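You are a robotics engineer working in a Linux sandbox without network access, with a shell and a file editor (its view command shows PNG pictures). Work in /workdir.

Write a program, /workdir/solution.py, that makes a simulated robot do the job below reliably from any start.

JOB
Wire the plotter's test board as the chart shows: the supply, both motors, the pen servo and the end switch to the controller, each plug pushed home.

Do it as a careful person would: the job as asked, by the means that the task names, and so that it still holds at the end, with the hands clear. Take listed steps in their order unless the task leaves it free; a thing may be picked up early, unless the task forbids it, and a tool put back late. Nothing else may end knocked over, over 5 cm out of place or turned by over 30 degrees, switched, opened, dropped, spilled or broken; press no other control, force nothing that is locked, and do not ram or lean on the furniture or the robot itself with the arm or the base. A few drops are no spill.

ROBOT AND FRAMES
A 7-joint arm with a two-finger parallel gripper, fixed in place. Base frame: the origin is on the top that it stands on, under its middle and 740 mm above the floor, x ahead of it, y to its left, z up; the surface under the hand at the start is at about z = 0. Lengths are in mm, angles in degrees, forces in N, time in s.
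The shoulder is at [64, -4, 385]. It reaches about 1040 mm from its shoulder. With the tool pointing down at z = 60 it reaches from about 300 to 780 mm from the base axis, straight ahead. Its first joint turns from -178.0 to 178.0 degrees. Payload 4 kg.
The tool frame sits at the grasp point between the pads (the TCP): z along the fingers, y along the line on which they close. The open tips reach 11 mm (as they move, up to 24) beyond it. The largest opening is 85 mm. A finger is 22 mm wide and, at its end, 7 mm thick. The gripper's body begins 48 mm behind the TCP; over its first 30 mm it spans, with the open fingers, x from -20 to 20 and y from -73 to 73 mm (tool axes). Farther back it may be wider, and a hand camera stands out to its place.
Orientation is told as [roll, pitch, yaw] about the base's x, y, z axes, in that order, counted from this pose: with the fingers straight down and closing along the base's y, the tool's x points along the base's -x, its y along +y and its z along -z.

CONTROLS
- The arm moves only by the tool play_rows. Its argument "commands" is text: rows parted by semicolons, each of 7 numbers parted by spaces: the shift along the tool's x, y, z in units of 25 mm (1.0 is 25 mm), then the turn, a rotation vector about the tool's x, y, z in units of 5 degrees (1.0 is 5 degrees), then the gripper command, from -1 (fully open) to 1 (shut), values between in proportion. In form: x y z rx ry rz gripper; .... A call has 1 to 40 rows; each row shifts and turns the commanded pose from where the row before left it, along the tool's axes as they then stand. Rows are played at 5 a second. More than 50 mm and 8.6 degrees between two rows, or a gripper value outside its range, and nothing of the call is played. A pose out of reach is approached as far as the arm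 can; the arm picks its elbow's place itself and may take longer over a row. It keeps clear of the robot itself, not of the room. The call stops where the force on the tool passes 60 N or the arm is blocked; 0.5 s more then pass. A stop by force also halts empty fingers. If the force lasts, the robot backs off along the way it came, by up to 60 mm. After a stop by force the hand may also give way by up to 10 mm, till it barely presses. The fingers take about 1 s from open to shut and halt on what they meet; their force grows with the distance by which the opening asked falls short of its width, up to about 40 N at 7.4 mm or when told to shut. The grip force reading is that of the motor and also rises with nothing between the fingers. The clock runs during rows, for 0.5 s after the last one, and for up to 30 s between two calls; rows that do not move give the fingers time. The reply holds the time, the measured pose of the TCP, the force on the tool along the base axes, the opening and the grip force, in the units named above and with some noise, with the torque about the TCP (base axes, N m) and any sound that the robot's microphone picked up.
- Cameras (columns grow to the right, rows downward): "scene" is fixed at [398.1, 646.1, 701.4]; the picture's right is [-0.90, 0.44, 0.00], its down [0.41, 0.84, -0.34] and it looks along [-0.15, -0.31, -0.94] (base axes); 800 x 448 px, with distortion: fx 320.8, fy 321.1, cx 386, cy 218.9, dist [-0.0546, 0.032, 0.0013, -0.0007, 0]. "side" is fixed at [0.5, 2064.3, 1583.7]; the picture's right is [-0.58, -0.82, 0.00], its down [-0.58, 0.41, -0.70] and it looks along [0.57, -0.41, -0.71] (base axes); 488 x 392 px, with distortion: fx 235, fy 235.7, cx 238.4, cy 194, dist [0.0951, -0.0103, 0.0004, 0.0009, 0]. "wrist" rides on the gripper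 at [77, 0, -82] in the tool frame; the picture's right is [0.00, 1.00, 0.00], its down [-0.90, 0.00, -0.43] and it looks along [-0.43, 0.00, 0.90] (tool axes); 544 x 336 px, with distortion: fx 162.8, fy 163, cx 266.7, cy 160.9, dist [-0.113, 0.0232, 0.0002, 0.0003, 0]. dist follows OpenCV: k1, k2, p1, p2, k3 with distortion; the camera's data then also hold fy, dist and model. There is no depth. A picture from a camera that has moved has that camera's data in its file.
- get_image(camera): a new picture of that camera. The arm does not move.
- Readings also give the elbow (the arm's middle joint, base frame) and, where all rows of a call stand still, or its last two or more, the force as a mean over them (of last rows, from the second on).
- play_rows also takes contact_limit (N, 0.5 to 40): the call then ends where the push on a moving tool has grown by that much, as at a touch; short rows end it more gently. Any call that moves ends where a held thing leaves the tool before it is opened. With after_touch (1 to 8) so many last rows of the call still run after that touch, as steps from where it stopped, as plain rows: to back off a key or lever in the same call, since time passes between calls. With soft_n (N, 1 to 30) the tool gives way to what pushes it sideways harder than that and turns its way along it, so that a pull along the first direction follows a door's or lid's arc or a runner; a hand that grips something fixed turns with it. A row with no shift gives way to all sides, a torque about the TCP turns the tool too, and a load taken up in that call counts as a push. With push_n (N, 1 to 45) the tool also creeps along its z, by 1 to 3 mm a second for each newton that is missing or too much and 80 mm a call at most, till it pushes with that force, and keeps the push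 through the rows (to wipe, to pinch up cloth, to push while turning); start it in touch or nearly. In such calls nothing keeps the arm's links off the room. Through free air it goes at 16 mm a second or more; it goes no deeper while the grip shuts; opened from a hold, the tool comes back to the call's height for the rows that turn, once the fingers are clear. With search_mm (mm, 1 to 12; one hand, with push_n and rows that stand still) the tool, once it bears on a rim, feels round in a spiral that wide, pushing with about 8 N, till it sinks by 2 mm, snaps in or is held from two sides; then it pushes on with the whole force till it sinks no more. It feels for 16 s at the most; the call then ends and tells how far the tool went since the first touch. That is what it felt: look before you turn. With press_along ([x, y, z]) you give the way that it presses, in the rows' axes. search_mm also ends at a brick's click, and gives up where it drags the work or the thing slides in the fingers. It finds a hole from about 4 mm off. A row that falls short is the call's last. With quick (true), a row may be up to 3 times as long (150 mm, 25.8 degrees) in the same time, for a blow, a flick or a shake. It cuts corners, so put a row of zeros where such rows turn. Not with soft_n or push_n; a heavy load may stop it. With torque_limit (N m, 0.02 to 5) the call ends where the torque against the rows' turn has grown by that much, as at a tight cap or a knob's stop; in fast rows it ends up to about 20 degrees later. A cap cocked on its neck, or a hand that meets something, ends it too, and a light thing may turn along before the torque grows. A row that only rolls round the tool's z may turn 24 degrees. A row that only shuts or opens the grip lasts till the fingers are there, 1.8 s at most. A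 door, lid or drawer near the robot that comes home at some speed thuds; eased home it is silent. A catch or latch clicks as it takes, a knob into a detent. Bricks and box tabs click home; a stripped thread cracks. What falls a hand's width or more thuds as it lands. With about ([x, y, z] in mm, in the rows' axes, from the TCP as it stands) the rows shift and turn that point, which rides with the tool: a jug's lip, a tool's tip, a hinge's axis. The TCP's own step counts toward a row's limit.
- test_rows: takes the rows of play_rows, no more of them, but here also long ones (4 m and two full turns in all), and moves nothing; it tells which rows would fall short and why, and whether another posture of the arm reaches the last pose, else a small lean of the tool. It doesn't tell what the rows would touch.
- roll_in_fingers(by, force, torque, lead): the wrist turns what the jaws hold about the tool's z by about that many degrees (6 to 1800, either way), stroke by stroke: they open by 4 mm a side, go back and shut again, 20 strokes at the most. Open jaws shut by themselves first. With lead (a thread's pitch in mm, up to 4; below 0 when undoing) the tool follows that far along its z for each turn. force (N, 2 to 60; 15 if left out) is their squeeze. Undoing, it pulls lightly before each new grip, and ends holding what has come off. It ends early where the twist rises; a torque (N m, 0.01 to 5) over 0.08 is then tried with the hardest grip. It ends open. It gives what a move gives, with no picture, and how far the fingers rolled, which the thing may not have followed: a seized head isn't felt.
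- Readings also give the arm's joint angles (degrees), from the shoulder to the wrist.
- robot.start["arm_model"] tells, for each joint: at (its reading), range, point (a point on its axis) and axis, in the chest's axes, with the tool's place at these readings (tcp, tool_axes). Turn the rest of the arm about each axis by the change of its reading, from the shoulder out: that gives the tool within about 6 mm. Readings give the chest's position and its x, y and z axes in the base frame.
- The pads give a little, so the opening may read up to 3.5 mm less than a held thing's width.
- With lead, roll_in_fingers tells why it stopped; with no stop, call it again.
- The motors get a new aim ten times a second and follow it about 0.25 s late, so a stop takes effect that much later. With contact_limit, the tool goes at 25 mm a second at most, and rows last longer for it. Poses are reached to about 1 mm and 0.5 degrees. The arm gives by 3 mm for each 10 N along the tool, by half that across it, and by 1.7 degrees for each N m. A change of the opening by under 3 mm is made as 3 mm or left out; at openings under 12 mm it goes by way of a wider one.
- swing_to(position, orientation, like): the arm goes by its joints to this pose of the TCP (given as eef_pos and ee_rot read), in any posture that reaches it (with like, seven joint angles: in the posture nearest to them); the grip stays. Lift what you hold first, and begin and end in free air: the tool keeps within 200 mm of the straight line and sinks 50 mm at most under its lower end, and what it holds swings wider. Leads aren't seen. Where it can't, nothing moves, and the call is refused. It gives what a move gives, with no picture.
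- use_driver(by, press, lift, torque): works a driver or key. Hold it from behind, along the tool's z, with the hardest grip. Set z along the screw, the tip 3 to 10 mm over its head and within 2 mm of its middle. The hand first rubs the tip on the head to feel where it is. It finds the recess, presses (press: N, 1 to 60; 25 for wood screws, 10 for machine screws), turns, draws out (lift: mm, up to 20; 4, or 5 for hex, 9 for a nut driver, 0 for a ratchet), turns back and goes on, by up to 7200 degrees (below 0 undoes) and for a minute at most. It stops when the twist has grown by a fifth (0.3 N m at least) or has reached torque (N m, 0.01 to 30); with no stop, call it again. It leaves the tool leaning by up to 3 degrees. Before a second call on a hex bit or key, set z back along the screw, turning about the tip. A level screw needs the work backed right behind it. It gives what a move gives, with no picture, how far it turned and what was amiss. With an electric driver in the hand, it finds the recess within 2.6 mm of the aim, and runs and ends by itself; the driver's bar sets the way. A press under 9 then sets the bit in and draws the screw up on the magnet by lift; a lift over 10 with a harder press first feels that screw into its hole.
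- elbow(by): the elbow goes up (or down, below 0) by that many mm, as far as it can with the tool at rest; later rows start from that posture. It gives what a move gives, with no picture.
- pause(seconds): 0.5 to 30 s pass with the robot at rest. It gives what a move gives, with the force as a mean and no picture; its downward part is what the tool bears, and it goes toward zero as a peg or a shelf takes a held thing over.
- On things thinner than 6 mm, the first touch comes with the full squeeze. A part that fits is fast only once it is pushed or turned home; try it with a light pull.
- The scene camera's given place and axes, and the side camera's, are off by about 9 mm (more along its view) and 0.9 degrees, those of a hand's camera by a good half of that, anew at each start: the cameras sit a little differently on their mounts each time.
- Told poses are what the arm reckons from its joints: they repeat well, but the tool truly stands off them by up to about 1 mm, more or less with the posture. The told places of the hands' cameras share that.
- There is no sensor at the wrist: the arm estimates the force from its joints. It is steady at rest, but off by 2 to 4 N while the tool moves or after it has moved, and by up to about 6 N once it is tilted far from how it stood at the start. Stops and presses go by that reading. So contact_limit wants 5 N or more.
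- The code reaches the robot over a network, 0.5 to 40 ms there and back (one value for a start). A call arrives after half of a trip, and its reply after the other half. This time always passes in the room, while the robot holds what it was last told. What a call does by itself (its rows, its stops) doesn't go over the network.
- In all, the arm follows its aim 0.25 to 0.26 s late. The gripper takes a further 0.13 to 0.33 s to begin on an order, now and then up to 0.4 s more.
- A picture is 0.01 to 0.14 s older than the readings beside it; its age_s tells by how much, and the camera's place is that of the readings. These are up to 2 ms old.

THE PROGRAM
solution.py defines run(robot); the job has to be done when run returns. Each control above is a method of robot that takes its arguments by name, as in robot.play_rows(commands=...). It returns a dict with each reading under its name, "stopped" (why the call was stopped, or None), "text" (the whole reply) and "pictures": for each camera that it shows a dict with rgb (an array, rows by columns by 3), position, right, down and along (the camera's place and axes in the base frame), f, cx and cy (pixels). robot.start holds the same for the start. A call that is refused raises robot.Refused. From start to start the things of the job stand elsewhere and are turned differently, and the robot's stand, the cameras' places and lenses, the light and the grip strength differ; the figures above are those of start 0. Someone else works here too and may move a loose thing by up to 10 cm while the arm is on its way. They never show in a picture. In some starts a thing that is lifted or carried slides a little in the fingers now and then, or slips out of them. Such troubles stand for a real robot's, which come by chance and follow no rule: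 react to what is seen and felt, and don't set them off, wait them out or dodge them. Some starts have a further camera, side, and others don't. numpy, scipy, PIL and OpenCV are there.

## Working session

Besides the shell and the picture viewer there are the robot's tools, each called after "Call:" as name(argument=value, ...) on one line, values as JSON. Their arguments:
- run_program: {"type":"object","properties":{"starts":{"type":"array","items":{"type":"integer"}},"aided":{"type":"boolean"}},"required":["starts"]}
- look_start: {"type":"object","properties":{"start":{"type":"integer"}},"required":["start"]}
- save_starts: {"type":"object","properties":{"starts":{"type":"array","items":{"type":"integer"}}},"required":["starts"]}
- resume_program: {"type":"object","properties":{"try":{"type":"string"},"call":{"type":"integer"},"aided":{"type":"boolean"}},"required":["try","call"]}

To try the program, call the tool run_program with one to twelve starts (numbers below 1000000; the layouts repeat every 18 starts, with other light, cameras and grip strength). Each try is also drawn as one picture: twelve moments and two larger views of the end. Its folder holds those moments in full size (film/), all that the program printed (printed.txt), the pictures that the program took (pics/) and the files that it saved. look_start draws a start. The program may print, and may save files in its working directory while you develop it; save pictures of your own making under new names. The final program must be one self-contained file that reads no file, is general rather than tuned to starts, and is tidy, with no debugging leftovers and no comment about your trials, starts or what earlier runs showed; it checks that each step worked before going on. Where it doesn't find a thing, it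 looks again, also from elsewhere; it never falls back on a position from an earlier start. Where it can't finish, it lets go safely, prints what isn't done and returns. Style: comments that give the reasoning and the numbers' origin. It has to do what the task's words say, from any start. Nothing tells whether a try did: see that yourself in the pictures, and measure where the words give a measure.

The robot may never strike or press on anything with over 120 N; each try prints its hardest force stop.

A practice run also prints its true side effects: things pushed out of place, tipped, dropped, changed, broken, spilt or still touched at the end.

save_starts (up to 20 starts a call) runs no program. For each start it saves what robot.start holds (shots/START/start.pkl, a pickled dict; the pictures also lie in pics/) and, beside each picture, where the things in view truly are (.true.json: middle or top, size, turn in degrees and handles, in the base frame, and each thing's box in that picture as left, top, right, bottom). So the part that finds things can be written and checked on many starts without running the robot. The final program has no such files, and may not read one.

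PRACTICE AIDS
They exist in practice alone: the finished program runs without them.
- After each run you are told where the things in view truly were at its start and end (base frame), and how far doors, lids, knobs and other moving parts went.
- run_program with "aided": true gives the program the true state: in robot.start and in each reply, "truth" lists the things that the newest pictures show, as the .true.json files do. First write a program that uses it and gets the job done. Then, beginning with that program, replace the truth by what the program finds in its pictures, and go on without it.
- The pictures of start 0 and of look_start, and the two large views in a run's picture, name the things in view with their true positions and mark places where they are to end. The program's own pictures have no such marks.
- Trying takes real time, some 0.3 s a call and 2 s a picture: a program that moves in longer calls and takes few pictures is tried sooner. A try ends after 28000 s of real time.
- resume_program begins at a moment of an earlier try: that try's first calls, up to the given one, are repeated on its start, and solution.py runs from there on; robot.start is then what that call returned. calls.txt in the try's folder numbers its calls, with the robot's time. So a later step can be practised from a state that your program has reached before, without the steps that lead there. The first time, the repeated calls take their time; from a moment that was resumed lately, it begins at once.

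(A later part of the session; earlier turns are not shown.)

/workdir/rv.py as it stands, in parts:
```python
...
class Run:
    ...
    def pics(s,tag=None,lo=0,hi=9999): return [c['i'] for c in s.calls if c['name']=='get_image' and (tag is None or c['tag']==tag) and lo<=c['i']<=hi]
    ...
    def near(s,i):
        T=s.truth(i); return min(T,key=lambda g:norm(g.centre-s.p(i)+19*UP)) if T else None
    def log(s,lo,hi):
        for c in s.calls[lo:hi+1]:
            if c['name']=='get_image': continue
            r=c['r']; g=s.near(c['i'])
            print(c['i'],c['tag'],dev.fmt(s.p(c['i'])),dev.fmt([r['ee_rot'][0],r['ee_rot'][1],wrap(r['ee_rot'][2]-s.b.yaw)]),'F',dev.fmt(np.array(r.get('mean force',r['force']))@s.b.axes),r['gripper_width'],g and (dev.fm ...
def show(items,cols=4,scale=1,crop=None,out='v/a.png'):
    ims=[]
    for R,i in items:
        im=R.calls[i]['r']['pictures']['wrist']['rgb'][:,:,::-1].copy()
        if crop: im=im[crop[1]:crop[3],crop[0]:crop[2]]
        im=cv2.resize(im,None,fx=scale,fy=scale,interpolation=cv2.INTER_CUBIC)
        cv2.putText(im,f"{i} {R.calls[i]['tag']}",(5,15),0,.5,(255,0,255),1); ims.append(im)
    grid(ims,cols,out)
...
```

```bash
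cd /workdir && cat src/e_plan.py && cat dev.py rv.py tilt.py build.py solution.py
```

```text
# ---------------------------------------------------------------- choosing what to do

CABLE = 340.0   # a lead's length between its strain reliefs
SPAN = 305.0    # how far apart a lead's plugs get before one drags the other


def loop_distance(colour, x, y):
    """How far places lie outside the arch that a lead makes once it is wired (below 0 inside)."""
    low, high = (SOCKETS[name].y for name in WIRING[colour])
    radius = (high - low) / 2
    centre_x = -35.0 - (CABLE - np.pi * radius) / 2   # two straight legs from the plugs' tails, then a half circle
    return np.hypot(np.minimum(x - centre_x, 0), y - low - radius) - radius


class Scene:
    """The loose plugs, and a map of where each lead covers the bench, from views of its two halves."""

    STEP = 2.0
    XS, YS = np.arange(EDGE + 10, -8, STEP), np.arange(-480, 480, STEP)

    def __init__(self, arm, wanted, high=200.0):
        """`wanted` tells how many loose plugs there are of each colour."""
        arm.rise_to(CARRY_Z)
        sides = (1, -1) if arm.aim[1] > 0 else (-1, 1)
        views = [View(arm.look_from([-110, 170 * side, high], [0, 0, 0], 85.0), 85.0) for side in sides]
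        middle = np.mean([view.picture.place[1] for view in views])
        grid = plane_grid(3 * UP, X, self.XS, Y, self.YS)
        self.plugs = {colour: [] for colour in WIRING}
        self.maps = {colour: np.zeros(grid.shape[:2], np.float32) for colour in WIRING}
        for side, view in zip(sides, views):
            low, top = sorted((middle - 40 * side, 480.0 * side))
            for colour in WIRING:
                seen = view.picture.sample(grid, view.share[colour].astype(np.float32)) * view.shows(grid)
                self.maps[colour] += seen * (side * (self.YS - middle) > 0) * (seen > 0.2)
                if wanted[colour]:
                    self.plugs[colour] += find_plugs(view, colour, (EDGE, low), (-5, top))
        for colour, plugs in self.plugs.items():
            best = []
            for plug in sorted(plugs, key=lambda plug: -plug.score):
                if len(best) < wanted[colour] and all(norm(plug.centre - other.centre) > 12 for other in best):
                    best.append(plug)
            self.plugs[colour] = sorted(best, key=lambda plug: plug.centre[1])

    def clutter(self, colour, size):
        """A function of (x, y): how many mm2 other leads cover in a square of that size there."""
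        others = sum(cover for other, cover in self.maps.items() if other != colour)
        total = cv2.boxFilter(others, -1, (int(size / self.STEP),) * 2, normalize=False) * self.STEP ** 2

        def at(x, y):
            return total[np.clip(np.searchsorted(self.XS, x), 0, len(self.XS) - 1),
                         np.clip(np.searchsorted(self.YS, y), 0, len(self.YS) - 1)]
        return at


class Job:
    """Looks, chooses one move of one plug, makes it, and looks again."""

    def __init__(self, arm):
        self.arm = arm
        self.wired = set()
        self.misses = {colour: 0 for colour in WIRING}

    def open_sockets(self, colour):
        return [name for name in WIRING[colour] if name not in self.wired]

    def order(self, scene):
        """The order of the remaining leads that lays the fewest arches over waiting plugs."""
        arm = self.arm

        def trouble(first, plug):
            ys = [other.centre[1] for other in scene.plugs[first]] + [SOCKETS[name].y for name in WIRING[first]]
            if loop_distance(first, *plug.centre[:2]) < 26:   # it has to be moved, worse where the reach is short
                return 1 + np.clip((40 - arm.margin([-200, plug.centre[1], 25], [0, 0, 0])) / 40, 0, 2)
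            # Else the cable may still be drawn over it.
            return (min(ys) < plug.centre[1] < max(ys)) * (0.3 if plug.centre[0] > -170 else 0.1)

        leads = [colour for colour in WIRING if self.open_sockets(colour)]
        table = {(first, plug): trouble(first, plug) for first in leads for later in leads for plug in scene.plugs[later]}
        # A half-wired lead goes first, and one with a plug that isn't seen goes last.
        haste = {colour: 20 * (len(self.open_sockets(colour)) == 1)
                 - 30 * (len(scene.plugs[colour]) < len(self.open_sockets(colour))) for colour in leads}

        def cost(order):
            return sum(i * haste[later] + sum(max(table[first, plug] for first in order[:i]) for plug in scene.plugs[later])
                       for i, later in enumerate(order) if i)
        return min(itertools.permutations(leads), key=cost)

    def mate_of(self, scene, plug):
        """Where the lead's other plug is, loose or wired; None if that isn't known."""
        places = [other.centre for other in scene.plugs[plug.colour] if norm(other.centre - plug.centre) > 12]
        places += [np.array([-13, SOCKETS[name].y, SOCKET_Z]) for name in WIRING[plug.colour] if name in self.wired]
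        return max(places, key=lambda place: norm(place - plug.centre), default=None)

    def spot_for(self, scene, plug, grip, wish, name=None, avoid=()):
        """The free place near `wish` to lay a plug: outside the arches of the leads `avoid`,
        on its own side of its mate, and such that it can go on from there to the socket `name`."""
        arm, mate = self.arm, self.mate_of(scene, plug)
        x, y = np.meshgrid(np.arange(-210.0, -69, 7), np.arange(-350.0, 351, 7))
        cost = np.hypot(x - wish[0], y - wish[1]) + 2.0 * scene.clutter(plug.colour, 56)(x - 4, y)
        for other in scene.plugs.values():   # its cable will lie behind it, and should cover no plug there
            for centre in (p.centre for p in other if p.colour != plug.colour):
                cost += 60 * ((centre[0] < x) & (abs(centre[1] - y) < 28))
        for colour in avoid:
            cost += 25 * np.maximum(34 - loop_distance(colour, x, y), 0)
        for socket in (SOCKETS[name] for name in self.wired):   # cables leave wired plugs up in the air
            cost += 300 * ((x > -130) & (abs(y - socket.y) < 40))
        if mate is not None:
            apart = np.hypot(x - mate[0], y - mate[1])
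            cost += 10 * np.maximum(48 - apart, 0) + 10 * np.maximum(apart - SPAN + 35, 0)
            cost += 2 * np.maximum(35 - (y - mate[1]) * np.sign(plug.centre[1] - mate[1]), 0)
        square = grip._replace(twist=-180 * (grip.twist < -90))
        for i in np.argsort(cost, axis=None)[:600]:
            for yaw in (0, 30, -30, 60, -60):
                spot = Plug(plug.colour, [x.flat[i], y.flat[i], BODY[2] / 2], yaw)
                if (is_free(arm, *grip_pose(spot, square), 30.0, self.wired)
                        and arm.margin(at_height(spot.centre, 25), [0, 0, 0]) > (15 if name else -25)):
                    return spot
        return None

    def choose(self, scene):
        """The next move as (plug, socket or None, wished place, leads whose arches to keep out of)."""
        order = self.order(scene)
        colour = order[0]
        plugs, names = scene.plugs[colour], self.open_sockets(colour)
        if len(names) == 2:
            in_the_way = [(plug, order[:i]) for i, later in enumerate(order) for plug in scene.plugs[later]
                          if i and loop_distance(colour, *plug.centre[:2]) < 26 and self.misses[later] < 4]
            if in_the_way:
                plug, earlier = min(in_the_way, key=lambda pair: pair[0].centre[0])
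                return plug, None, plug.centre, earlier
        if not plugs:
            return None
        if len(plugs) == 1:
            name = min(names, key=lambda name: abs(SOCKETS[name].y - plugs[0].centre[1]))
            return plugs[0], name, None, ()

        # The plugs keep their order along the board, else the lead gets a kink. The one ahead goes first.
        way = 1 if sum(SOCKETS[name].y for name in names) > sum(plug.centre[1] for plug in plugs) else -1
        (behind, near), (ahead, far) = list(zip(plugs, names))[::way]
        goal = np.array([-25.0, SOCKETS[far].y, 0.0])
        pull = behind.centre - goal
        dragged = [goal + pull * length / norm(pull) for length in np.arange(SPAN - 15, norm(pull) - 25, 10)]
        clutter = scene.clutter(colour, 56)
        if len(dragged) < 12 and all(clutter(*place[:2]) < 20 for place in dragged):
            return ahead, far, None, ()
        if way * (ahead.centre[1] - SOCKETS[near].y) > -15:
            return behind, near, None, ()
        if norm(ahead.centre - behind.centre) < 170:
            return ahead, None, (-150.0, SOCKETS[near].y + 30 * way), ()
        return behind, None, ahead.centre - 60 * way * Y, ()

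    def take(self, plug, name):
        """Pick a plug up, with a grip for the socket `name` if there is one. Returns (hold, fit to wire)."""
        arm = self.arm
        for _ in range(3):
            grip = wiring_grip(arm, plug, name, self.wired) if name else None
            direct = grip is not None
            grip = grip or moving_grip(arm, plug, self.wired)
            if grip is None:
                break
            view, seen = hover_over(arm, plug, grip)
            if seen is None:
                break
            steady = norm(seen.centre - plug.centre) < 8 and abs(seen.yaw - plug.yaw) < 15
            plug = seen
            p, attitude = grip_pose(plug, grip)
            if steady and arm.margin(p, attitude) > -5:
                ways = ways_in(view, plug)
                return pick(arm, plug, grip, ways[self.misses[plug.colour] % 3]), direct
        return None, False

    def act(self, scene, plug, name, wish, avoid):
        """Make one move; True if it went as meant."""
        arm = self.arm
        hold, direct = self.take(plug, name)
        if hold is None:
            return False
        if direct and insert(arm, hold, name):
            self.wired.add(name)
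            let_go(arm)
            return True
        if arm.width < 9:
            return False
        wish = (-110.0, SOCKETS[name].y) if name else wish
        spot = self.spot_for(scene, plug, hold.grip, wish, name, avoid) or plug
        return put_down(arm, hold, spot) and not direct

    def work(self):
        for _ in range(45):
            if len(self.wired) == len(SOCKETS):
                return
            scene = Scene(self.arm, {colour: len(self.open_sockets(colour)) for colour in WIRING})
            move = self.choose(scene)
            if move is None:
                return
            colour = move[0].colour
            self.misses[colour] = 0 if self.act(scene, *move) else self.misses[colour] + 1
            if self.misses[colour] > 4:
                return


def run(robot):
    arm = Arm(robot)
    board = locate_board(arm)
    if board is None:
        print("Not done: the test board wasn't found, so nothing is wired.")
        return
    arm.enter(board)
    job = Job(arm)
    job.work()
    arm.rise_to(CARRY_Z)
    arm.look_from([-150, 0, 220], [0, 0, 0], 85.0)
    left = [name for name in SOCKETS if name not in job.wired]
    print("Not done: no plug is home in " + ", ".join(left) + "." if left else "All ten plugs are home.")
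"development wrapper: records every call and reply, and traces the program's functions"
import pickle,numpy as np,time,functools
R=None
class Rec:
    def __init__(s,robot):
        global R; R=s
        s._r=robot; s.Refused=robot.Refused; s.start=robot.start; s.f=open('log.pkl','wb'); s.n=0; s.t=0; s.t0=time.time(); s.dump('start',{},robot.start); s.tr=open('trace.txt','w')
    def dump(s,name,k,r):
        r=dict(r); r['pictures']={c:dict(p) for c,p in (r.get('pictures') or {}).items()}; r['real']=time.time()-s.t0
        pickle.dump((name,k,r),s.f); s.f.flush()
    def __getattr__(s,name):
        f=getattr(s._r,name)
        def g(**k):
            r=f(**k); s.n+=1; s.t=r.get('time',s.t); s.dump(name,k,r)
            if r.get('heard') or (r.get('stopped') and 'contact_limit' not in k): say('   !',name,r.get('heard'),r.get('stopped'))
            if 'out of reach' in r['text']: say('   ! reach',r['text'][-200:].replace('\n',' '))
            return r
        return g
def say(*a):
    R.tr.write(f'[{R.n} {R.t:.0f}s] '+' '.join(fmt(x) for x in a)+'\n'); R.tr.flush()
def fmt(x):
    n=type(x).__name__
    if n=='Plug': return f'<{x.colour} {x.centre[0]:.1f},{x.centre[1]:.1f} yaw{x.yaw:.0f}'+(f' z{x.centre[2]:.1f} p{x.pitch:.1f}' if x.centre[2]>15 else '')+f' s{x.score:.2f}>'
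    if n in('View','Arm','Scene','Job','Picture','Frame'): return ''
    if isinstance(x,(float,np.floating)): return f'{x:.1f}'
    if isinstance(x,(list,tuple,np.ndarray)): return '('+','.join(fmt(v) for v in x)+')'
    if isinstance(x,set): return ''
    return str(x)
def tag(name,**k):
    pickle.dump(('tag',dict(name=name,**k),{}),R.f); R.f.flush()
def trace(owner,name,post=None,pre=False):
    f=getattr(owner,name)
    @functools.wraps(f)
    def g(*a,**k):
        tag(name)
        if pre: say(name+'...',*a)
        r=f(*a,**k)
        if post: say(name,*post(a,r))
        else: say(name,*([] if pre else a),'->',r)
        return r
    setattr(owner,name,g)
def load(run):
    out=[]
    with open(f'{run}/log.pkl','rb') as f:
        while True:
            try: out.append(pickle.load(f))
            except (EOFError,pickle.UnpicklingError): return out
def hook(M):
    def cal(a,r):
        if r is not None: tag('cal',o=r.origin,y=r.yaw,m=a[0].mount)
        return (r and r.origin,r and r.yaw,a[0].mount)
    trace(M,'locate_board',cal)
    trace(M.Scene,'__init__',lambda a,r:[p for v in a[0].plugs.values() for p in v])
    trace(M.Job,'order',lambda a,r:[r]); trace(M.Job,'choose',lambda a,r:[r]); trace(M.Job,'spot_for',lambda a,r:[r]); trace(M.Job,'act',lambda a,r:[r])
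    trace(M,'hover_over',lambda a,r:[a[2],r[1]]); trace(M,'touch_down',lambda a,r:[r])
    trace(M,'pick',lambda a,r:[a[3],r,'w',a[0].width]); trace(M,'put_down',lambda a,r:[r])
    trace(M,'fit_held',lambda a,r:[r,'shift',r.centre-a[1].centre]); trace(M,'push_home',lambda a,r:[r,'x',(a[0].p-a[1])]); trace(M,'insert',lambda a,r:[a[2],r])
import dev,numpy as np,cv2,sys
from main import *
from sv import grid
from data import tplugs,ortho
class Run:
    def __init__(s,run):
        run=run if '/' in run else 'runs/'+run
        L=dev.load(run); s.calls=[]; tag=None; st=None
        cal=next(k for n,k,r in L if n=='tag' and k['name']=='cal'); s.b=Frame(cal['o'],cal['y']); s.m=cal['m']
        for n,k,r in L:
            if n=='tag': tag=k['name']; continue
            if 'eef_pos' in r: st=r
            s.calls.append(dict(i=len(s.calls),name=n,k=k,r=r,st=st,tag=tag))
    def pic(s,i): return Picture(s.calls[i]['r']['pictures']['wrist'],s.m,s.b)
    def pics(s,tag=None,lo=0,hi=9999): return [c['i'] for c in s.calls if c['name']=='get_image' and (tag is None or c['tag']==tag) and lo<=c['i']<=hi]
    def p(s,i): return s.b.from_base(s.calls[i]['st']['eef_pos'])
    def truth(s,i): return tplugs(s.calls[i]['r'].get('truth'),s.b)
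    def near(s,i):
        T=s.truth(i); return min(T,key=lambda g:norm(g.centre-s.p(i)+19*UP)) if T else None
    def log(s,lo,hi):
        for c in s.calls[lo:hi+1]:
            if c['name']=='get_image': continue
            r=c['r']; g=s.near(c['i'])
            print(c['i'],c['tag'],dev.fmt(s.p(c['i'])),dev.fmt([r['ee_rot'][0],r['ee_rot'][1],wrap(r['ee_rot'][2]-s.b.yaw)]),'F',dev.fmt(np.array(r.get('mean force',r['force']))@s.b.axes),r['gripper_width'],g and (dev.fmt(g.centre),g.t['tilt'],g.t['foot_top_z'],round(g.yaw)),r.get('heard') or '',(r['stopped'] or '')[:30])
def show(items,cols=4,scale=1,crop=None,out='v/a.png'):
    ims=[]
    for R,i in items:
        im=R.calls[i]['r']['pictures']['wrist']['rgb'][:,:,::-1].copy()
        if crop: im=im[crop[1]:crop[3],crop[0]:crop[2]]
        im=cv2.resize(im,None,fx=scale,fy=scale,interpolation=cv2.INTER_CUBIC)
        cv2.putText(im,f"{i} {R.calls[i]['tag']}",(5,15),0,.5,(255,0,255),1); ims.append(im)
    grid(ims,cols,out)
def scenes(R,lo=0,hi=9999,cols=4,s=1.7,out='v/a.png',every=1):
    I=R.pics('__init__',lo,hi); ims=[]
    for a,c in list(zip(I[::2],I[1::2]))[::every]:
        P=sorted([R.pic(a),R.pic(c)],key=lambda p:-p.place[1]); A,C=[ortho(p,s=s,x=(50,-330),y=(400,-400)) for p in P]; w=A.shape[1]//2
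        im=np.hstack([A[:,:w],C[:,w:]]); cv2.putText(im,str(c),(5,im.shape[0]-40),0,.6,(255,0,255),2); ims.append(im)
    grid(ims,cols,out)
from rv import *
for run in sys.argv[1:]:
    R=Run(run); print('==',run)
    for i in R.pics('insert'):
        h=max(R.pics('hover_over',0,i)); gr=[c['i'] for c in R.calls[h:i] if c['name']=='play_rows' and c['st']['gripper_width']<20]
        if not gr: continue
        a=gr[0]; out=[]
        for j in (a-1,a,a+2,i-2,i):
            g=R.near(j); out.append(f"{g.t['tilt']}/{g.t['foot_top_z'][1]-g.t['foot_top_z'][0]:.0f}" if g else '-')
        g0,g1=R.near(a),R.near(i)
        print(i,g1.colour,' '.join(out),'lying',g0.t['foot_top_z'],'yaw',round(g0.yaw),'dz',round(g0.centre[2]-R.p(a)[2],1),round(g1.centre[2]-R.p(i)[2],1),end=' || ')
        print()
import glob,sys
src=''.join(open(f).read() for f in sorted(glob.glob('/workdir/src/*.py')))
open('/workdir/main.py','w').write(src)
import sys,time; sys.path.insert(0,'/workdir')
import main,dev
def run(robot):
    robot=dev.Rec(robot); dev.hook(main)
    main.run(robot)
    print('real',round(time.time()-robot.t0))
```

```bash
cd /workdir && cat src/b_board.py && cat data.py sv.py
```

```text
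# ---------------------------------------------------------------- finding the board

def find_lid(picture):
    """The controller's red lid as (centre, bearing of its long side, misfit), or None."""
    step = 3.0
    xs, ys = np.arange(-300, 1000, step), np.arange(-1000, 1000, step)
    grid = plane_grid(LID_CENTRE[2] * UP, X, xs, Y, ys)
    r, g, b = cv2.GaussianBlur(picture.sample(grid).astype(np.float32), (0, 0), 0.7).transpose(2, 0, 1)
    # Red, unlike wood or orange, has about as little green as blue.
    red = ((r > 1.55 * g) & (r > 50) & (g - b < 0.3 * (r - g))).astype(np.uint8)
    red = cv2.morphologyEx(red, cv2.MORPH_CLOSE, np.ones((3, 3), np.uint8))
    best = None
    for contour in cv2.findContours(red, cv2.RETR_EXTERNAL, cv2.CHAIN_APPROX_NONE)[0]:
        if cv2.contourArea(contour) * step ** 2 < 0.35 * LID_SIZE[0] * LID_SIZE[1]:
            continue
        filled = cv2.drawContours(np.zeros_like(red), [contour], 0, 1, -1)
        cells = np.argwhere(cv2.morphologyEx(filled, cv2.MORPH_OPEN, np.ones((5, 5), np.uint8)))
        if len(cells) < 20:
            continue
        centre, size, angle = cv2.minAreaRect((cells * step + [xs[0], ys[0]]).astype(np.float32))
        misfit = abs(max(size) / LID_SIZE[0] - 1) + abs(min(size) / LID_SIZE[1] - 1)
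        if norm(centre - SHOULDER[:2]) < 900 and misfit < 0.7 and (best is None or misfit < best[2]):
            best = (np.append(centre, 0.0), angle + (90 if size[1] > size[0] else 0), misfit)
    return best


def board_from_lid(lid, toward):
    """The board frame whose y axis (to the supply) points most nearly along `toward`."""
    centre, angle, _ = lid
    yaw = angle - 90 if heading(angle) @ toward > 0 else angle + 90
    return Frame(centre - LID_CENTRE[0] * heading(yaw), wrap(yaw))


def socket_place(board, name):
    return board.to_base([0.0, SOCKETS[name].y, SOCKET_Z])


def peak(score):
    """Row and column of a score's maximum to a fraction of a cell; None if it lies on the rim."""
    i, j = np.unravel_index(score.argmax(), score.shape)
    if not (0 < i < score.shape[0] - 1 and 0 < j < score.shape[1] - 1):
        return None
    offsets = [(a - c) / (2 * min(a - 2 * score[i, j] + c, -1e-9))
               for a, c in ((score[i - 1, j], score[i + 1, j]), (score[i, j - 1], score[i, j + 1]))]
    return i + offsets[0], j + offsets[1]


def match_on_face(picture, board, centre, pattern, step, radius):
    """Where a pattern (rows up, columns along y) lies on the sockets' face near `centre`, and how well."""
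    pad = int(radius / step)
    zs, ys = ((np.arange(n + 2 * pad) - (n + 2 * pad - 1) / 2) * step for n in pattern.shape)
    grey = picture.rgb.astype(np.float32).mean(2)
    face = picture.sample(plane_grid(centre, UP, zs, board.axes[:, 1], ys), grey, cv2.INTER_CUBIC)
    score = cv2.matchTemplate(face, pattern.astype(np.float32), cv2.TM_CCOEFF_NORMED)
    at = peak(score)
    if at is None:
        return centre, 0.0
    return centre + ((at[0] - pad) * UP + (at[1] - pad) * board.axes[:, 1]) * step, float(score.max())


def opening_mask(name, z, y):
    _, width, height, is_round = SOCKETS[name]
    return np.hypot(y, z) < width / 2 if is_round else (abs(y) < width / 2) & (abs(z) < height / 2)


def find_opening(picture, board, name, radius, rim=4.0):
    """A socket's dark opening on its pale plate, as a point of the face; None if it isn't seen."""
    centre = socket_place(board, name)
    if not picture.sees(centre, 12):
        return None
    step = 0.25
    z, y = np.meshgrid(*(np.arange(-s / 2 - rim, s / 2 + rim + 0.01, step) for s in SOCKETS[name][2:0:-1]),
                       indexing="ij")
    pattern = cv2.GaussianBlur(1 - opening_mask(name, z, y).astype(np.float32), (0, 0), 0.8 / step)
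    point, score = match_on_face(picture, board, centre, pattern, step, radius)
    return point if score > 0.8 else None


def find_controller_face(picture, board):
    """The controller's row of five plates over five labels, as (shift of the face, score)."""
    z, y = np.meshgrid(np.arange(-28.0, 16.5), np.arange(-102.0, 102.5), indexing="ij")
    pattern = np.zeros(z.shape, np.float32)
    for name, (at, *_) in SOCKETS.items():
        if name.startswith("controller"):
            pattern[(abs(y - at) < 11.5) & (abs(z) < 11) & ~opening_mask(name, z, y - at)] = 1
            pattern[(abs(y - at) < 17) & (z > -27) & (z < -14)] = 0.7
    centre = board.to_base([0.0, 0.0, SOCKET_Z + z.mean()])
    point, score = match_on_face(picture, board, centre, cv2.GaussianBlur(pattern, (0, 0), 1.2), 1.0, 28)
    return point - centre, score


def fit_board(pictures, board, mount):
    """Board frame and hand-camera mount that best explain the openings in all pictures.

    Returns them with the number of openings that fit and their rms error in pixels."""
    x = np.r_[board.origin, board.yaw, mount]
    for radius in (5.0, 2.5):
        seen = []
        for picture in pictures:
            picture.set_mount(x[4:])
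            shift, score = find_controller_face(picture, board) if radius > 3 else (0.0, 0.0)
            near = Frame(board.origin + (shift if score > 0.5 else 0.0), board.yaw)
            found = {name: find_opening(picture, near, name, radius) for name in SOCKETS}
            names = [name for name in SOCKETS if found[name] is not None]
            if names:
                seen.append((picture, names, picture.project([found[name] for name in names])))
        if not seen:
            return board, mount, 0, np.inf

        def errors(x):
            frame, out = Frame(x[:3], x[3]), []
            for picture, names, uv in seen:
                picture.set_mount(x[4:])
                out.append((picture.project([socket_place(frame, name) for name in names]) - uv).ravel())
            # Weak priors, weighed against 0.25 px: the mount is off by some 5 mm and 10 mrad, the bench by 1 mm.
            return np.r_[np.concatenate(out), x[4:7] * 0.05, x[7:] * 0.025, x[2] * 0.25]

        x = least_squares(errors, x, loss="soft_l1", f_scale=0.4).x
        board = Frame(x[:3], x[3])
    miss = np.hypot(*errors(x)[:-7].reshape(-1, 2).T)
    good = miss[miss < 1.0]
    return board, x[4:], len(good), float(np.sqrt(np.mean(good ** 2))) if len(good) else np.inf


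def locate_board(arm):
    """Find the board and calibrate the hand camera on its sockets; None if it isn't found."""
    high = 370.0   # the chart is 265 mm tall, and a swing may sink by 50 mm
    lids = [find_lid(Picture(data)) for name, data in arm.robot.start["pictures"].items() if name != "side"]
    lids = sorted((lid for lid in lids if lid), key=lambda lid: lid[2])
    arm.rise_to(high, opening=85.0)
    for azimuth in (None, 0.0, -50.0, 50.0, -100.0, 100.0):
        if azimuth is not None:
            arm.swing(at_height(SHOULDER + 450 * heading(azimuth), high), azimuth - 120)
            lids = [lid for lid in [find_lid(arm.look())] if lid]
        if not lids:
            continue
        # The lid doesn't tell front from back; the side with the sockets shows on looking.
        outward = lids[0][0] - SHOULDER
        for toward in (outward, -outward):
            board = board_from_lid(lids[0], toward)
            yaw = board.yaw
            arm.swing(arm.into_reach(board.to_base([-130, 0, high]), [yaw, 0, 0]), yaw)
            picture = arm.look_from(board.to_base([-130, 0, 290]), [yaw, 0, 0])
            lid = find_lid(picture)
            if lid is not None:
                board = board_from_lid(lid, board.axes[:, 1])
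                yaw += wrap(board.yaw - yaw)
            if lid is not None and find_controller_face(picture, board)[1] > 0.45:
                # Turns about two axes make all six of the mount's errors show.
                pictures = [arm.look_from(board.to_base(p), [yaw + by, pitch, 0]) for p, by, pitch in (
                    ([-95, 0, 130], 0, -20), ([-60, -60, 95], 40, 0), ([-55, 0, 85], 0, 0),
                    ([-60, 60, 95], -40, 0), ([-75, 60, 85], 0, -25))]
                for some in (pictures[:1], pictures):
                    board, mount, count, rms = fit_board(some, board, np.zeros(6))
                if count >= 14 and rms < 0.5:
                    arm.mount = mount
                    return board
            arm.rise_to(high)
    return None
import glob,pickle,dev,numpy as np,cv2
from main import *
from sv import grid
RUNS={int(r.split('start')[1]):r for r in sorted(glob.glob('/workdir/runs/00[67]_start*'))}
def tplugs(tr,b):
    out=[]
    if isinstance(tr,dict): tr=tr['things']
    for t in tr or []:
        if 'plug' in t['name']:
            c=t['name'].split()[0]; yaw=t['yaw']+90-b.yaw
            g=Plug(c,b.from_base(t['centre'])-NOSE[c]/2*heading(yaw),yaw); g.t=t; out.append(g)
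    return out
def survey(s):
    o,y,m=pickle.load(open(RUNS[s]+'/cal.pkl','rb')); L=dev.load(RUNS[s]); b=Frame(o,y)
    im=[r for n,k,r in L if n=='get_image']
    T={}
    for n,k,r in L:
        for g in tplugs(r.get('truth'),b): T[(g.colour,tuple(g.centre.round()))]=g
    return b,[Picture(r['pictures']['wrist'],m,b) for r in im[-6:]],list(T.values())
def ortho(p,z=7,s=1.,x=(30,-330),y=(420,-420),im=None):
    o=p.sample(plane_grid(z*UP,X,np.arange(x[0],x[1],-s),Y,np.arange(y[0],y[1],-s)),im)
    return o[:,:,::-1].copy() if im is None else o
import sys,pickle,cv2,numpy as np
def view(run,idx,scale=1,cols=3,crop=None,out='v/a.png'):
    S=pickle.load(open(f'{run}/shots.pkl','rb')); ims=[]
    for i in idx:
        im=S[i]['pic']['rgb'][:,:,::-1].copy()
        if crop: im=im[crop[1]:crop[3],crop[0]:crop[2]]
        im=cv2.resize(im,None,fx=scale,fy=scale,interpolation=cv2.INTER_CUBIC); cv2.putText(im,f"{i} {S[i]['tag']}",(5,15),0,.5,(0,0,255),1); ims.append(im)
    grid(ims,cols,out)
def grid(ims,cols,out='v/a.png'):
    h=max(i.shape[0] for i in ims); w=max(i.shape[1] for i in ims)
    ims=[cv2.copyMakeBorder(i,0,h-i.shape[0],0,w-i.shape[1],0) for i in ims]
    while len(ims)%cols: ims.append(ims[0]*0)
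    cv2.imwrite(out,np.vstack([np.hstack(ims[i:i+cols]) for i in range(0,len(ims),cols)]))
```

View /workdir/start0/pics/000_scene.png

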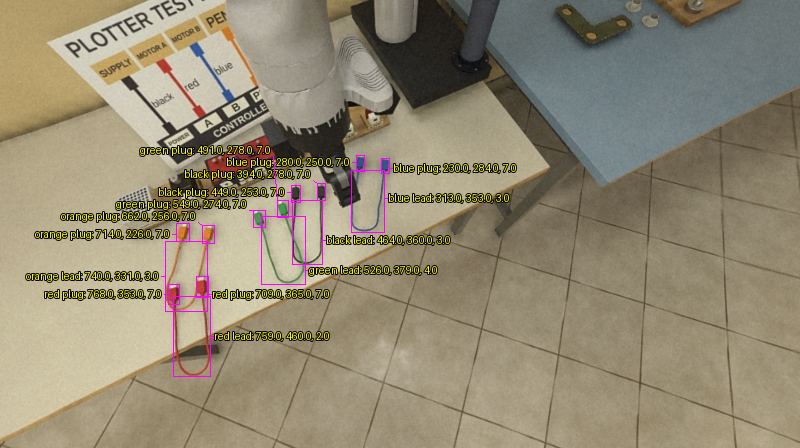

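```bash
cd /workdir && ls runs runs/009_start6 && cat runs/009_start6/trace.txt | cut -c1-220
```

```text
runs:
002_start8
003_start8
004_start8
005_start8
006_start0
006_start1
006_start10
006_start15
007_start11
007_start12
007_start13
007_start14
007_start17
007_start2
007_start3
007_start4
007_start5
007_start6
007_start7
007_start9
008_start11
009_start1
009_start10
009_start11
009_start13
009_start15
009_start6

runs/009_start6:
calls.txt
film
film.png
log.pkl
pics
printed.txt
solution.py
trace.txt
[15 19s] locate_board (499.4,282.8,0.6) -90.0 (5.2,1.2,-0.4,-3.7,3.9,5.3)
[20 27s] __init__ <green -129.2,-28.2 yaw-40 s0.75> <green -92.0,18.8 yaw-40 s0.75> <orange -107.8,108.3 yaw-7 s0.79> <orange -100.2,167.8 yaw-8 s0.86> <blue -68.2,-273.2 yaw15 s0.78> <blue -85.0,-215.5 yaw15 s0.75> <red
[20 27s] order (green,orange,blue,red,black)
[20 27s] choose (<blue -85.0,-215.5 yaw15 s0.75>,None,(-85.0,-215.5,6.5),(green,orange))
[22 31s] hover_over (0,0,0) <blue -85.0,-214.5 yaw16 s0.92>
[26 36s] touch_down -0.3
[30 42s] pick (23.0,-16.0) (blue,(0,0,0),(-1.8,0.0,18.9)) w 16.1
[30 42s] spot_for <blue -175.0,-217.0 yaw0 s0.00>
[34 48s] touch_down 2.2
[36 51s] put_down True
[36 51s] act True
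[41 57s] __init__ <green -129.5,-28.0 yaw-40 s0.73> <green -92.5,19.5 yaw-39 s0.73> <orange -108.0,109.0 yaw-6 s0.79> <orange -100.8,168.0 yaw-8 s0.86> <blue -99.2,-273.5 yaw22 s0.78> <blue -167.2,-214.8 yaw31 s0.83> <re
[41 57s] order (green,orange,blue,red,black)
[41 57s] choose (<blue -99.2,-273.5 yaw22 s0.78>,None,(-99.2,-273.5,6.5),(green,orange))
[43 63s] hover_over (0,0,0) <blue -99.0,-272.8 yaw24 s0.91>
[47 68s] touch_down -0.3
[51 75s] pick (23.0,-30.0) (blue,(0,0,0),(-2.0,0.0,18.7)) w 16.1
[51 75s] spot_for <blue -112.0,-308.0 yaw0 s0.00>
[55 81s] touch_down 2.2
[57 84s] put_down True
[57 84s] act True
[62 90s] __init__ <green -129.2,-28.6 yaw-40 s0.73> <green -92.2,18.9 yaw-39 s0.73> <orange -107.8,108.1 yaw-6 s0.80> <orange -100.5,167.6 yaw-8 s0.84> <blue -111.0,-309.2 yaw8 s0.76> <blue -161.8,-209.0 yaw40 s0.82> <re
[62 90s] order (green,orange,blue,red,black)
[62 90s] choose (<blue -161.8,-209.0 yaw40 s0.82>,None,(-161.8,-209.0,6.5),(green,orange))
[64 96s] hover_over (0,0,0) <blue -162.2,-208.2 yaw40 s0.91>
[68 101s] touch_down -0.1
[72 107s] pick (23.0,-30.0) (blue,(0,0,0),(-1.5,0.0,17.8)) w 16.1
[72 107s] spot_for <blue -175.0,-217.0 yaw0 s0.00>
[76 114s] touch_down 1.8
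[78 117s] put_down True
[78 117s] act True
[83 123s] __init__ <green -129.8,-28.1 yaw-40 s0.74> <green -92.2,18.9 yaw-39 s0.74> <orange -108.0,108.6 yaw-7 s0.79> <orange -101.0,167.9 yaw-8 s0.85> <blue -122.5,-304.2 yaw0 s0.78> <blue -170.5,-216.2 yaw15 s0.83> <r
[83 123s] order (green,orange,blue,red,black)
[83 123s] choose (<black -67.2,-66.0 yaw15 s0.76>,None,(-67.2,-66.0,6.5),(green,orange,blue,red))
[85 127s] hover_over (0,0,0) <black -67.5,-64.8 yaw15 s0.91>
[89 133s] touch_down 0.3
[93 138s] pick (28.0,0.0) (black,(0,0,0),(-2.5,-0.0,18.7)) w 16.1
[93 138s] spot_for <black -189.0,-42.0 yaw0 s0.00>
[97 144s] touch_down 0.9
[99 147s] put_down True
[99 147s] act True
[104 154s] __init__ <green -129.2,-28.3 yaw-40 s0.75> <green -92.0,18.9 yaw-39 s0.74> <orange -107.8,108.2 yaw-8 s0.78> <orange -100.8,167.7 yaw-8 s0.84> <blue -122.8,-303.8 yaw1 s0.78> <blue -170.0,-216.0 yaw14 s0.83> <
[104 154s] order (green,orange,blue,red,black)
[104 154s] choose (<black -106.5,-116.5 yaw16 s0.75>,None,(-106.5,-116.5,6.5),(green,orange,blue,red))
[106 160s] hover_over (0,0,0) <black -106.5,-116.0 yaw15 s0.90>
[110 166s] touch_down -0.4
[114 171s] pick (28.0,0.0) (black,(0,0,0),(-1.9,-0.0,19.0)) w 16.1
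[114 171s] spot_for <black -189.0,-119.0 yaw0 s0.00>
[118 177s] touch_down 0.1
[120 180s] put_down True
[120 180s] act True
[125 186s] __init__ <green -129.8,-28.2 yaw-40 s0.75> <green -92.5,18.8 yaw-40 s0.74> <orange -108.2,108.3 yaw-7 s0.79> <orange -101.0,167.6 yaw-8 s0.84> <blue -122.2,-304.2 yaw0 s0.78> <blue -170.5,-216.2 yaw15 s0.83> <
[125 186s] order (green,orange,blue,red,black)
[125 186s] choose (<green -129.8,-28.2 yaw-40 s0.75>,end switch,None,())
[127 191s] hover_over (0,0,0) <green -128.8,-27.9 yaw-38 s0.90>
[131 197s] touch_down 0.6
[135 202s] pick (28.0,0.0) (green,(0,0,0),(-1.9,-0.0,18.7)) w 16.1
[138 207s] fit_held <green -35.2,-295.2 yaw0 z42.3 p-3.1 s0.77> shift (-2.4,0.3,-0.0)
[144 215s]    ! play_rows snap None
[145 217s] push_home True x (6.6,0.4,-0.4)
[145 217s] insert end switch True
[147 220s] act True
[152 226s] __init__ <green -101.2,-111.8 yaw56 s0.73> <orange -108.0,108.0 yaw-7 s0.79> <orange -100.8,167.8 yaw-7 s0.84> <blue -122.8,-304.2 yaw-1 s0.48> <blue -170.2,-216.0 yaw15 s0.62> <red -77.2,260.5 yaw-6 s0.77> <r
[152 226s] order (green,orange,blue,red,black)
[152 226s] choose (<green -101.2,-111.8 yaw56 s0.73>,controller STOP,None,())
[154 231s] hover_over (0,0,0) <green -101.5,-111.2 yaw55 s0.90>
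[158 237s] touch_down -0.7
[162 242s] pick (28.0,0.0) (green,(0,0,0),(-1.9,0.0,19.3)) w 16.1
[165 246s] fit_held <green -33.3,-80.5 yaw0 z42.0 p0.2 s0.81> shift (0.6,0.2,-0.0)
[173 256s] push_home False x (3.7,0.0,0.3)
[175 271s]    ! play_rows None stopped in row 3: it sank and bears again, or is held from two sides; the commanded pose is now the measured one
[182 281s] push_home False x (6.5,-0.1,-0.4)
[183 283s] insert controller STOP False
[183 283s] spot_for <green -112.0,-77.0 yaw0 s0.00>
[188 290s] touch_down 2.5
[190 293s] put_down True
[190 293s] act False
[195 300s] __init__ <green -86.8,-105.8 yaw38 s0.74> <orange -107.8,108.3 yaw-7 s0.77> <orange -100.5,167.8 yaw-8 s0.85> <blue -122.8,-304.0 yaw0 s0.77> <blue -169.8,-216.0 yaw15 s0.64> <red -77.2,260.8 yaw-6 s0.77> <red
[195 300s] order (green,orange,blue,red,black)
[195 300s] choose (<green -86.8,-105.8 yaw38 s0.74>,controller STOP,None,())
[197 304s] hover_over (0,0,0) <green -87.0,-105.2 yaw38 s0.90>
[201 310s] touch_down 1.3
[205 315s] pick (23.0,0.0) (green,(0,0,0),(-1.4,0.0,18.2)) w 16.1
[208 319s] fit_held <green -34.0,-80.6 yaw0 z42.9 p0.0 s0.78> shift (-0.0,0.2,0.0)
[216 330s] push_home False x (2.5,0.2,0.9)
[228 362s] push_home False x (10.9,-0.9,8.3)
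[229 365s] insert controller STOP False
[229 365s] spot_for <green -112.0,-77.0 yaw0 s0.00>
[234 372s] touch_down 10.0
[236 375s] put_down True
[236 375s] act False
[241 381s] __init__ <green -116.8,-79.2 yaw44 s0.77> <orange -107.8,108.5 yaw-7 s0.79> <orange -100.5,167.8 yaw-8 s0.84> <blue -122.0,-303.8 yaw2 s0.79> <blue -170.0,-216.0 yaw15 s0.73> <red -77.0,260.5 yaw-6 s0.76> <red
[241 381s] order (green,orange,blue,red,black)
[241 381s] choose (<green -116.8,-79.2 yaw44 s0.77>,controller STOP,None,())
[243 385s] hover_over (0,0,0) <green -116.5,-78.8 yaw45 s0.90>
[247 391s] touch_down -0.2
[251 396s] pick (23.0,-16.0) (green,(0,0,0),(-1.8,0.0,18.3)) w 16.1
[254 400s] fit_held <green -33.7,-81.0 yaw0 z43.0 p2.3 s0.82> shift (0.0,0.0,0.0)
[262 411s] push_home False x (2.2,-0.1,1.5)
[272 441s] push_home False x (8.2,-0.7,1.6)
[273 443s] insert controller STOP False
[273 443s] spot_for <green -112.0,-77.0 yaw0 s0.00>
[278 450s] touch_down 3.6
[280 453s] put_down True
[280 453s] act False
[285 460s] __init__ <green -117.0,-84.5 yaw47 s0.76> <orange -108.0,108.1 yaw-7 s0.80> <orange -100.5,167.6 yaw-8 s0.85> <blue -122.2,-303.8 yaw2 s0.81> <blue -169.8,-216.0 yaw14 s0.70> <red -77.2,260.6 yaw-6 s0.76> <red
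[285 460s] order (green,orange,blue,red,black)
[285 460s] choose (<green -117.0,-84.5 yaw47 s0.76>,controller STOP,None,())
[287 465s] hover_over (0,0,0) <green -117.8,-84.0 yaw48 s0.89>
[291 470s] touch_down -0.4
[295 475s] pick (28.0,0.0) (green,(0,0,0),(-1.8,-0.0,18.2)) w 16.1
[298 479s] fit_held <green -33.5,-80.8 yaw0 z42.5 p2.0 s0.83> shift (0.8,0.0,0.0)
[306 490s] push_home False x (3.1,0.1,1.1)
[318 523s] push_home False x (11.9,-0.2,3.6)
[319 525s] insert controller STOP False
[319 525s] spot_for <green -112.0,-77.0 yaw0 s0.00>
[324 532s] touch_down 6.0
[326 535s] put_down True
[326 535s] act False
[331 541s] __init__ <green -118.0,-79.2 yaw46 s0.78> <orange -107.8,108.8 yaw-6 s0.78> <orange -100.8,167.8 yaw-8 s0.83> <blue -122.8,-303.8 yaw2 s0.80> <blue -169.5,-216.0 yaw15 s0.73> <red -76.8,260.8 yaw-6 s0.76> <red
[331 541s] order (green,orange,blue,red,black)
[331 541s] choose (<green -118.0,-79.2 yaw46 s0.78>,controller STOP,None,())
[333 547s] hover_over (0,0,0) <green -118.2,-78.8 yaw46 s0.91>
[337 553s] touch_down 0.4
[341 558s] pick (23.0,0.0) (green,(0,0,0),(-2.1,-0.0,17.9)) w 16.1
[344 562s] fit_held <green -33.9,-80.2 yaw0 z41.9 p-0.3 s0.82> shift (-0.0,0.1,0.0)
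[352 573s] push_home False x (2.7,0.2,1.1)
[363 604s] push_home False x (11.5,-0.1,3.9)
[364 606s] insert controller STOP False
[364 606s] spot_for <green -112.0,-77.0 yaw0 s0.00>
[369 613s] touch_down 5.1
[371 616s] put_down True
[371 616s] act False
```

```bash
cd /workdir && python3 -c "
from rv import *
R=Run('009_start6')
R.log(128,146); print(); R.log(154,183)
print(R.near(165).t)
show([(R,i) for i in R.pics('insert')[:6]],3,2,(150,110,400,336))
"
```

```text
128 pick (-129.7,-27.4,70.1) (0.0,-0.1,-38.2) F (-1.0,-0.7,0.5) 28.3 ('(-129.3,-27.1,6.4)', 90, [0.0, 13.0], -38)  
129 touch_down (-130.3,-26.9,38.6) (0.0,-0.1,-38.2) F (0.6,-0.4,-0.0) 28.3 ('(-129.3,-27.1,6.4)', 90, [0.0, 13.0], -38)  
130 touch_down (-130.5,-26.5,23.5) (0.0,0.0,-38.2) F (-0.7,-0.7,1.8) 28.3 ('(-129.3,-27.1,6.4)', 90, [0.0, 13.0], -38)  
131 touch_down (-130.8,-26.5,25.6) (0.1,0.0,-38.2) F (-1.1,-0.3,-0.1) 28.3 ('(-129.3,-27.1,6.4)', 90, [0.0, 13.0], -38)  
132 touch_down (-130.2,-26.7,25.2) (0.0,0.0,-37.7) F (-0.3,0.2,-0.2) 28.3 ('(-129.3,-27.1,6.4)', 90, [0.0, 13.0], -38)  
133 touch_down (-130.3,-26.7,25.2) (0.0,0.0,-37.7) F (-0.3,0.2,-0.2) 16.1 ('(-129.3,-27.1,6.4)', 90, [0.0, 13.0], -38)  
134 touch_down (-129.9,-26.8,50.0) (0.0,0.0,-37.7) F (-0.9,-0.9,0.6) 16.1 ('(-129.3,-28.1,30.4)', 90, [25.0, 38.0], -38)  
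135 touch_down (-129.4,-27.8,105.0) (0.1,-0.1,-37.6) F (-1.1,-0.1,0.2) 16.1 ('(-128.3,-28.1,85.4)', 90, [80.0, 93.0], -38)  
136 insert (-43.4,-294.6,105.0) (0.0,0.0,0.5) F (-1.5,0.1,1.0) 16.1 ('(-41.9,-294.5,85.4)', 90, [80.0, 93.0], 0)  
137 insert (-35.0,-294.8,60.6) (-0.1,-0.1,0.4) F (-3.1,1.4,1.0) 16.1 ('(-33.9,-294.4,41.4)', 90, [36.0, 49.0], 0)  
139 fit_held (-25.0,-294.8,60.9) (-0.1,-0.1,-0.1) F (-2.6,0.7,0.4) 16.1 ('(-23.9,-294.4,41.4)', 90, [36.0, 49.0], 0)  
140 fit_held (-23.8,-294.5,60.4) (0.4,0.0,-0.1) F (-2.1,0.8,0.3) 16.1 ('(-22.9,-294.4,41.4)', 90, [36.0, 49.0], 0)  
141 fit_held (-24.8,-294.4,61.8) (-0.2,0.4,-0.1) F (-2.5,0.9,0.7) 16.1 ('(-23.9,-294.4,42.4)', 90, [36.0, 50.0], 0)  
142 push_home (-24.8,-294.4,61.7) (-0.2,0.4,-0.1) F (-2.5,0.9,0.8) 16.1 ('(-23.9,-294.4,42.4)', 90, [36.0, 50.0], 0)  
143 push_home (-17.9,-294.5,61.1) (0.0,1.0,0.1) F (-13.8,-2.4,-2.7) 16.1 ('(-16.9,-294.4,41.4)', 89, [36.0, 49.0], 0)  
144 push_home (-13.7,-294.2,60.8) (0.0,0.8,0.1) F (-12.3,-2.9,-2.4) 16.1 ('(-12.9,-294.4,41.4)', 89, [35.0, 49.0], 0) snap 
145 push_home (-13.9,-294.2,60.6) (-0.1,0.1,-0.1) F (-3.8,-0.9,0.8) 16.1 ('(-12.9,-294.4,41.4)', 90, [36.0, 49.0], 0)  
146 push_home (-13.1,-294.2,60.4) (0.0,-0.3,0.0) F (-1.5,-0.6,1.5) 27.1 ('(-12.9,-294.4,41.4)', 90, [35.0, 49.0], 0)  

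155 pick (-102.1,-112.8,69.9) (0.0,-0.2,54.9) F (-0.5,0.6,0.3) 28.3 ('(-102.4,-110.8,6.4)', 85, [-1.0, 15.0], 55)  
156 touch_down (-102.5,-112.7,39.2) (0.0,-0.2,54.9) F (-0.3,-1.2,1.6) 28.3 ('(-102.4,-110.8,6.4)', 85, [-1.0, 15.0], 55)  
157 touch_down (-102.6,-112.7,23.5) (0.0,-0.1,54.9) F (1.0,-1.3,5.9) 28.3 ('(-102.4,-110.8,6.4)', 85, [-1.0, 15.0], 55)  
158 touch_down (-102.5,-112.8,24.3) (0.0,-0.2,54.9) F (-0.3,-0.8,2.2) 28.3 ('(-102.4,-110.8,6.4)', 85, [-1.0, 15.0], 55)  
159 touch_down (-102.6,-112.6,25.8) (-0.1,0.3,55.2) F (-0.2,-1.4,1.0) 28.3 ('(-102.4,-110.8,6.4)', 85, [-1.0, 15.0], 55)  
160 touch_down (-102.5,-112.7,25.8) (-0.1,0.3,55.2) F (-0.3,-1.5,1.2) 16.1 ('(-101.4,-110.8,6.4)', 85, [-1.0, 15.0], 55)  
161 touch_down (-102.2,-113.2,50.6) (-0.1,0.3,55.2) F (-1.5,-0.4,1.2) 16.1 ('(-101.4,-111.8,31.4)', 85, [24.0, 40.0], 55)  
162 touch_down (-102.1,-112.8,105.5) (-0.1,0.3,55.3) F (-0.7,-0.9,0.5) 16.1 ('(-101.4,-110.8,86.4)', 85, [79.0, 95.0], 55)  
163 insert (-44.4,-79.9,105.3) (-0.2,0.0,0.5) F (-2.0,-1.3,0.4) 16.1 ('(-42.1,-79.5,86.4)', 86, [79.0, 95.0], 1)  
164 insert (-36.2,-80.0,61.5) (-0.3,0.2,0.0) F (0.1,-0.7,-1.9) 16.1 ('(-34.1,-80.4,42.4)', 86, [35.0, 51.0], 0)  
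166 fit_held (-27.9,-78.9,61.8) (0.1,-0.2,0.0) F (-0.5,-1.2,-0.9) 16.1 ('(-25.1,-79.4,42.4)', 86, [35.0, 51.0], 0)  
167 fit_held (-27.6,-79.7,61.4) (0.0,0.3,0.0) F (-0.5,-1.1,-0.5) 16.1 ('(-25.1,-79.4,42.4)', 85, [35.0, 51.0], 0)  
168 fit_held (-27.4,-79.6,61.4) (0.1,-0.2,0.0) F (0.2,-0.6,-0.1) 16.1 ('(-25.1,-79.4,42.4)', 86, [35.0, 51.0], 0)  
169 push_home (-27.5,-79.6,61.5) (0.1,-0.2,0.0) F (0.2,-0.6,-0.1) 16.1 ('(-25.1,-79.4,42.4)', 86, [35.0, 51.0], 0)  
170 push_home (-20.4,-79.7,61.9) (0.2,0.9,0.3) F (-12.6,-1.1,-4.0) 16.1 ('(-18.1,-79.4,43.4)', 85, [35.0, 52.0], 0)  
171 push_home (-19.7,-79.7,62.3) (0.1,1.2,0.5) F (-16.3,-1.6,-4.2) 16.1 ('(-18.1,-79.5,43.4)', 84, [35.0, 52.0], 1)  
172 push_home (-19.3,-79.7,62.4) (0.1,1.5,0.6) F (-18.8,-1.9,-3.3) 16.1 ('(-17.1,-79.5,43.4)', 84, [35.0, 52.0], 1)  
173 push_home (-19.7,-79.4,61.9) (-0.1,0.2,0.0) F (-3.7,-1.6,-0.3) 16.1 ('(-17.1,-79.4,42.4)', 85, [35.0, 51.0], 0)  
174 push_home (-25.3,-79.3,61.7) (-0.1,0.1,0.0) F (0.7,-1.4,1.3) 16.1 ('(-23.1,-79.4,42.4)', 86, [35.0, 51.0], 0)  
175 push_home (-19.6,-79.3,62.1) (-0.6,1.6,0.4) F (-8.2,0.2,0.9) 16.1 ('(-18.1,-79.4,43.4)', 84, [35.0, 52.0], 0)  stopped in row 3: it sank and 
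176 push_home (-19.6,-79.3,62.1) (-0.6,1.6,0.3) F (-0.8,-1.6,-0.1) 16.1 ('(-18.1,-79.4,43.4)', 84, [35.0, 52.0], 0)  
177 push_home (-19.9,-79.4,61.8) (0.3,0.7,0.0) F (-9.1,-0.7,-1.8) 16.1 ('(-18.1,-79.4,42.4)', 85, [35.0, 51.0], 0)  
178 push_home (-19.7,-79.5,61.9) (0.4,1.0,0.1) F (-13.9,0.2,-3.0) 16.1 ('(-18.1,-79.4,42.4)', 85, [35.0, 52.0], 0)  
179 push_home (-19.3,-79.6,62.0) (0.4,1.3,0.3) F (-18.2,-0.1,-4.2) 16.1 ('(-17.1,-79.4,43.4)', 85, [35.0, 52.0], 0)  
180 push_home (-18.9,-79.8,61.9) (0.5,1.6,0.4) F (-21.4,0.7,-5.3) 16.1 ('(-17.1,-79.4,43.4)', 84, [35.0, 52.0], 0)  
181 push_home (-18.4,-79.9,62.2) (0.6,2.0,0.6) F (-25.5,1.1,-6.7) 16.1 ('(-17.1,-79.5,43.4)', 84, [35.0, 52.0], 1)  
182 push_home (-16.9,-79.4,61.7) (0.0,-0.2,-0.1) F (0.5,0.5,1.8) 16.1 ('(-15.1,-79.4,42.4)', 85, [35.0, 51.0], 0)  
183 push_home (-36.6,-79.8,61.1) (-0.1,0.0,-0.1) F (0.1,-1.0,1.1) 16.1 ('(-35.1,-79.4,41.4)', 85, [34.0, 50.0], 0)  
{'name': 'green plug', 'centre': [419.0, 313.0, 43.0], 'size': [16.0, 13.0, 34.0], 'yaw': -180.0, 'tilt': 86, 'foot_top_z': [35.0, 51.0]}
```

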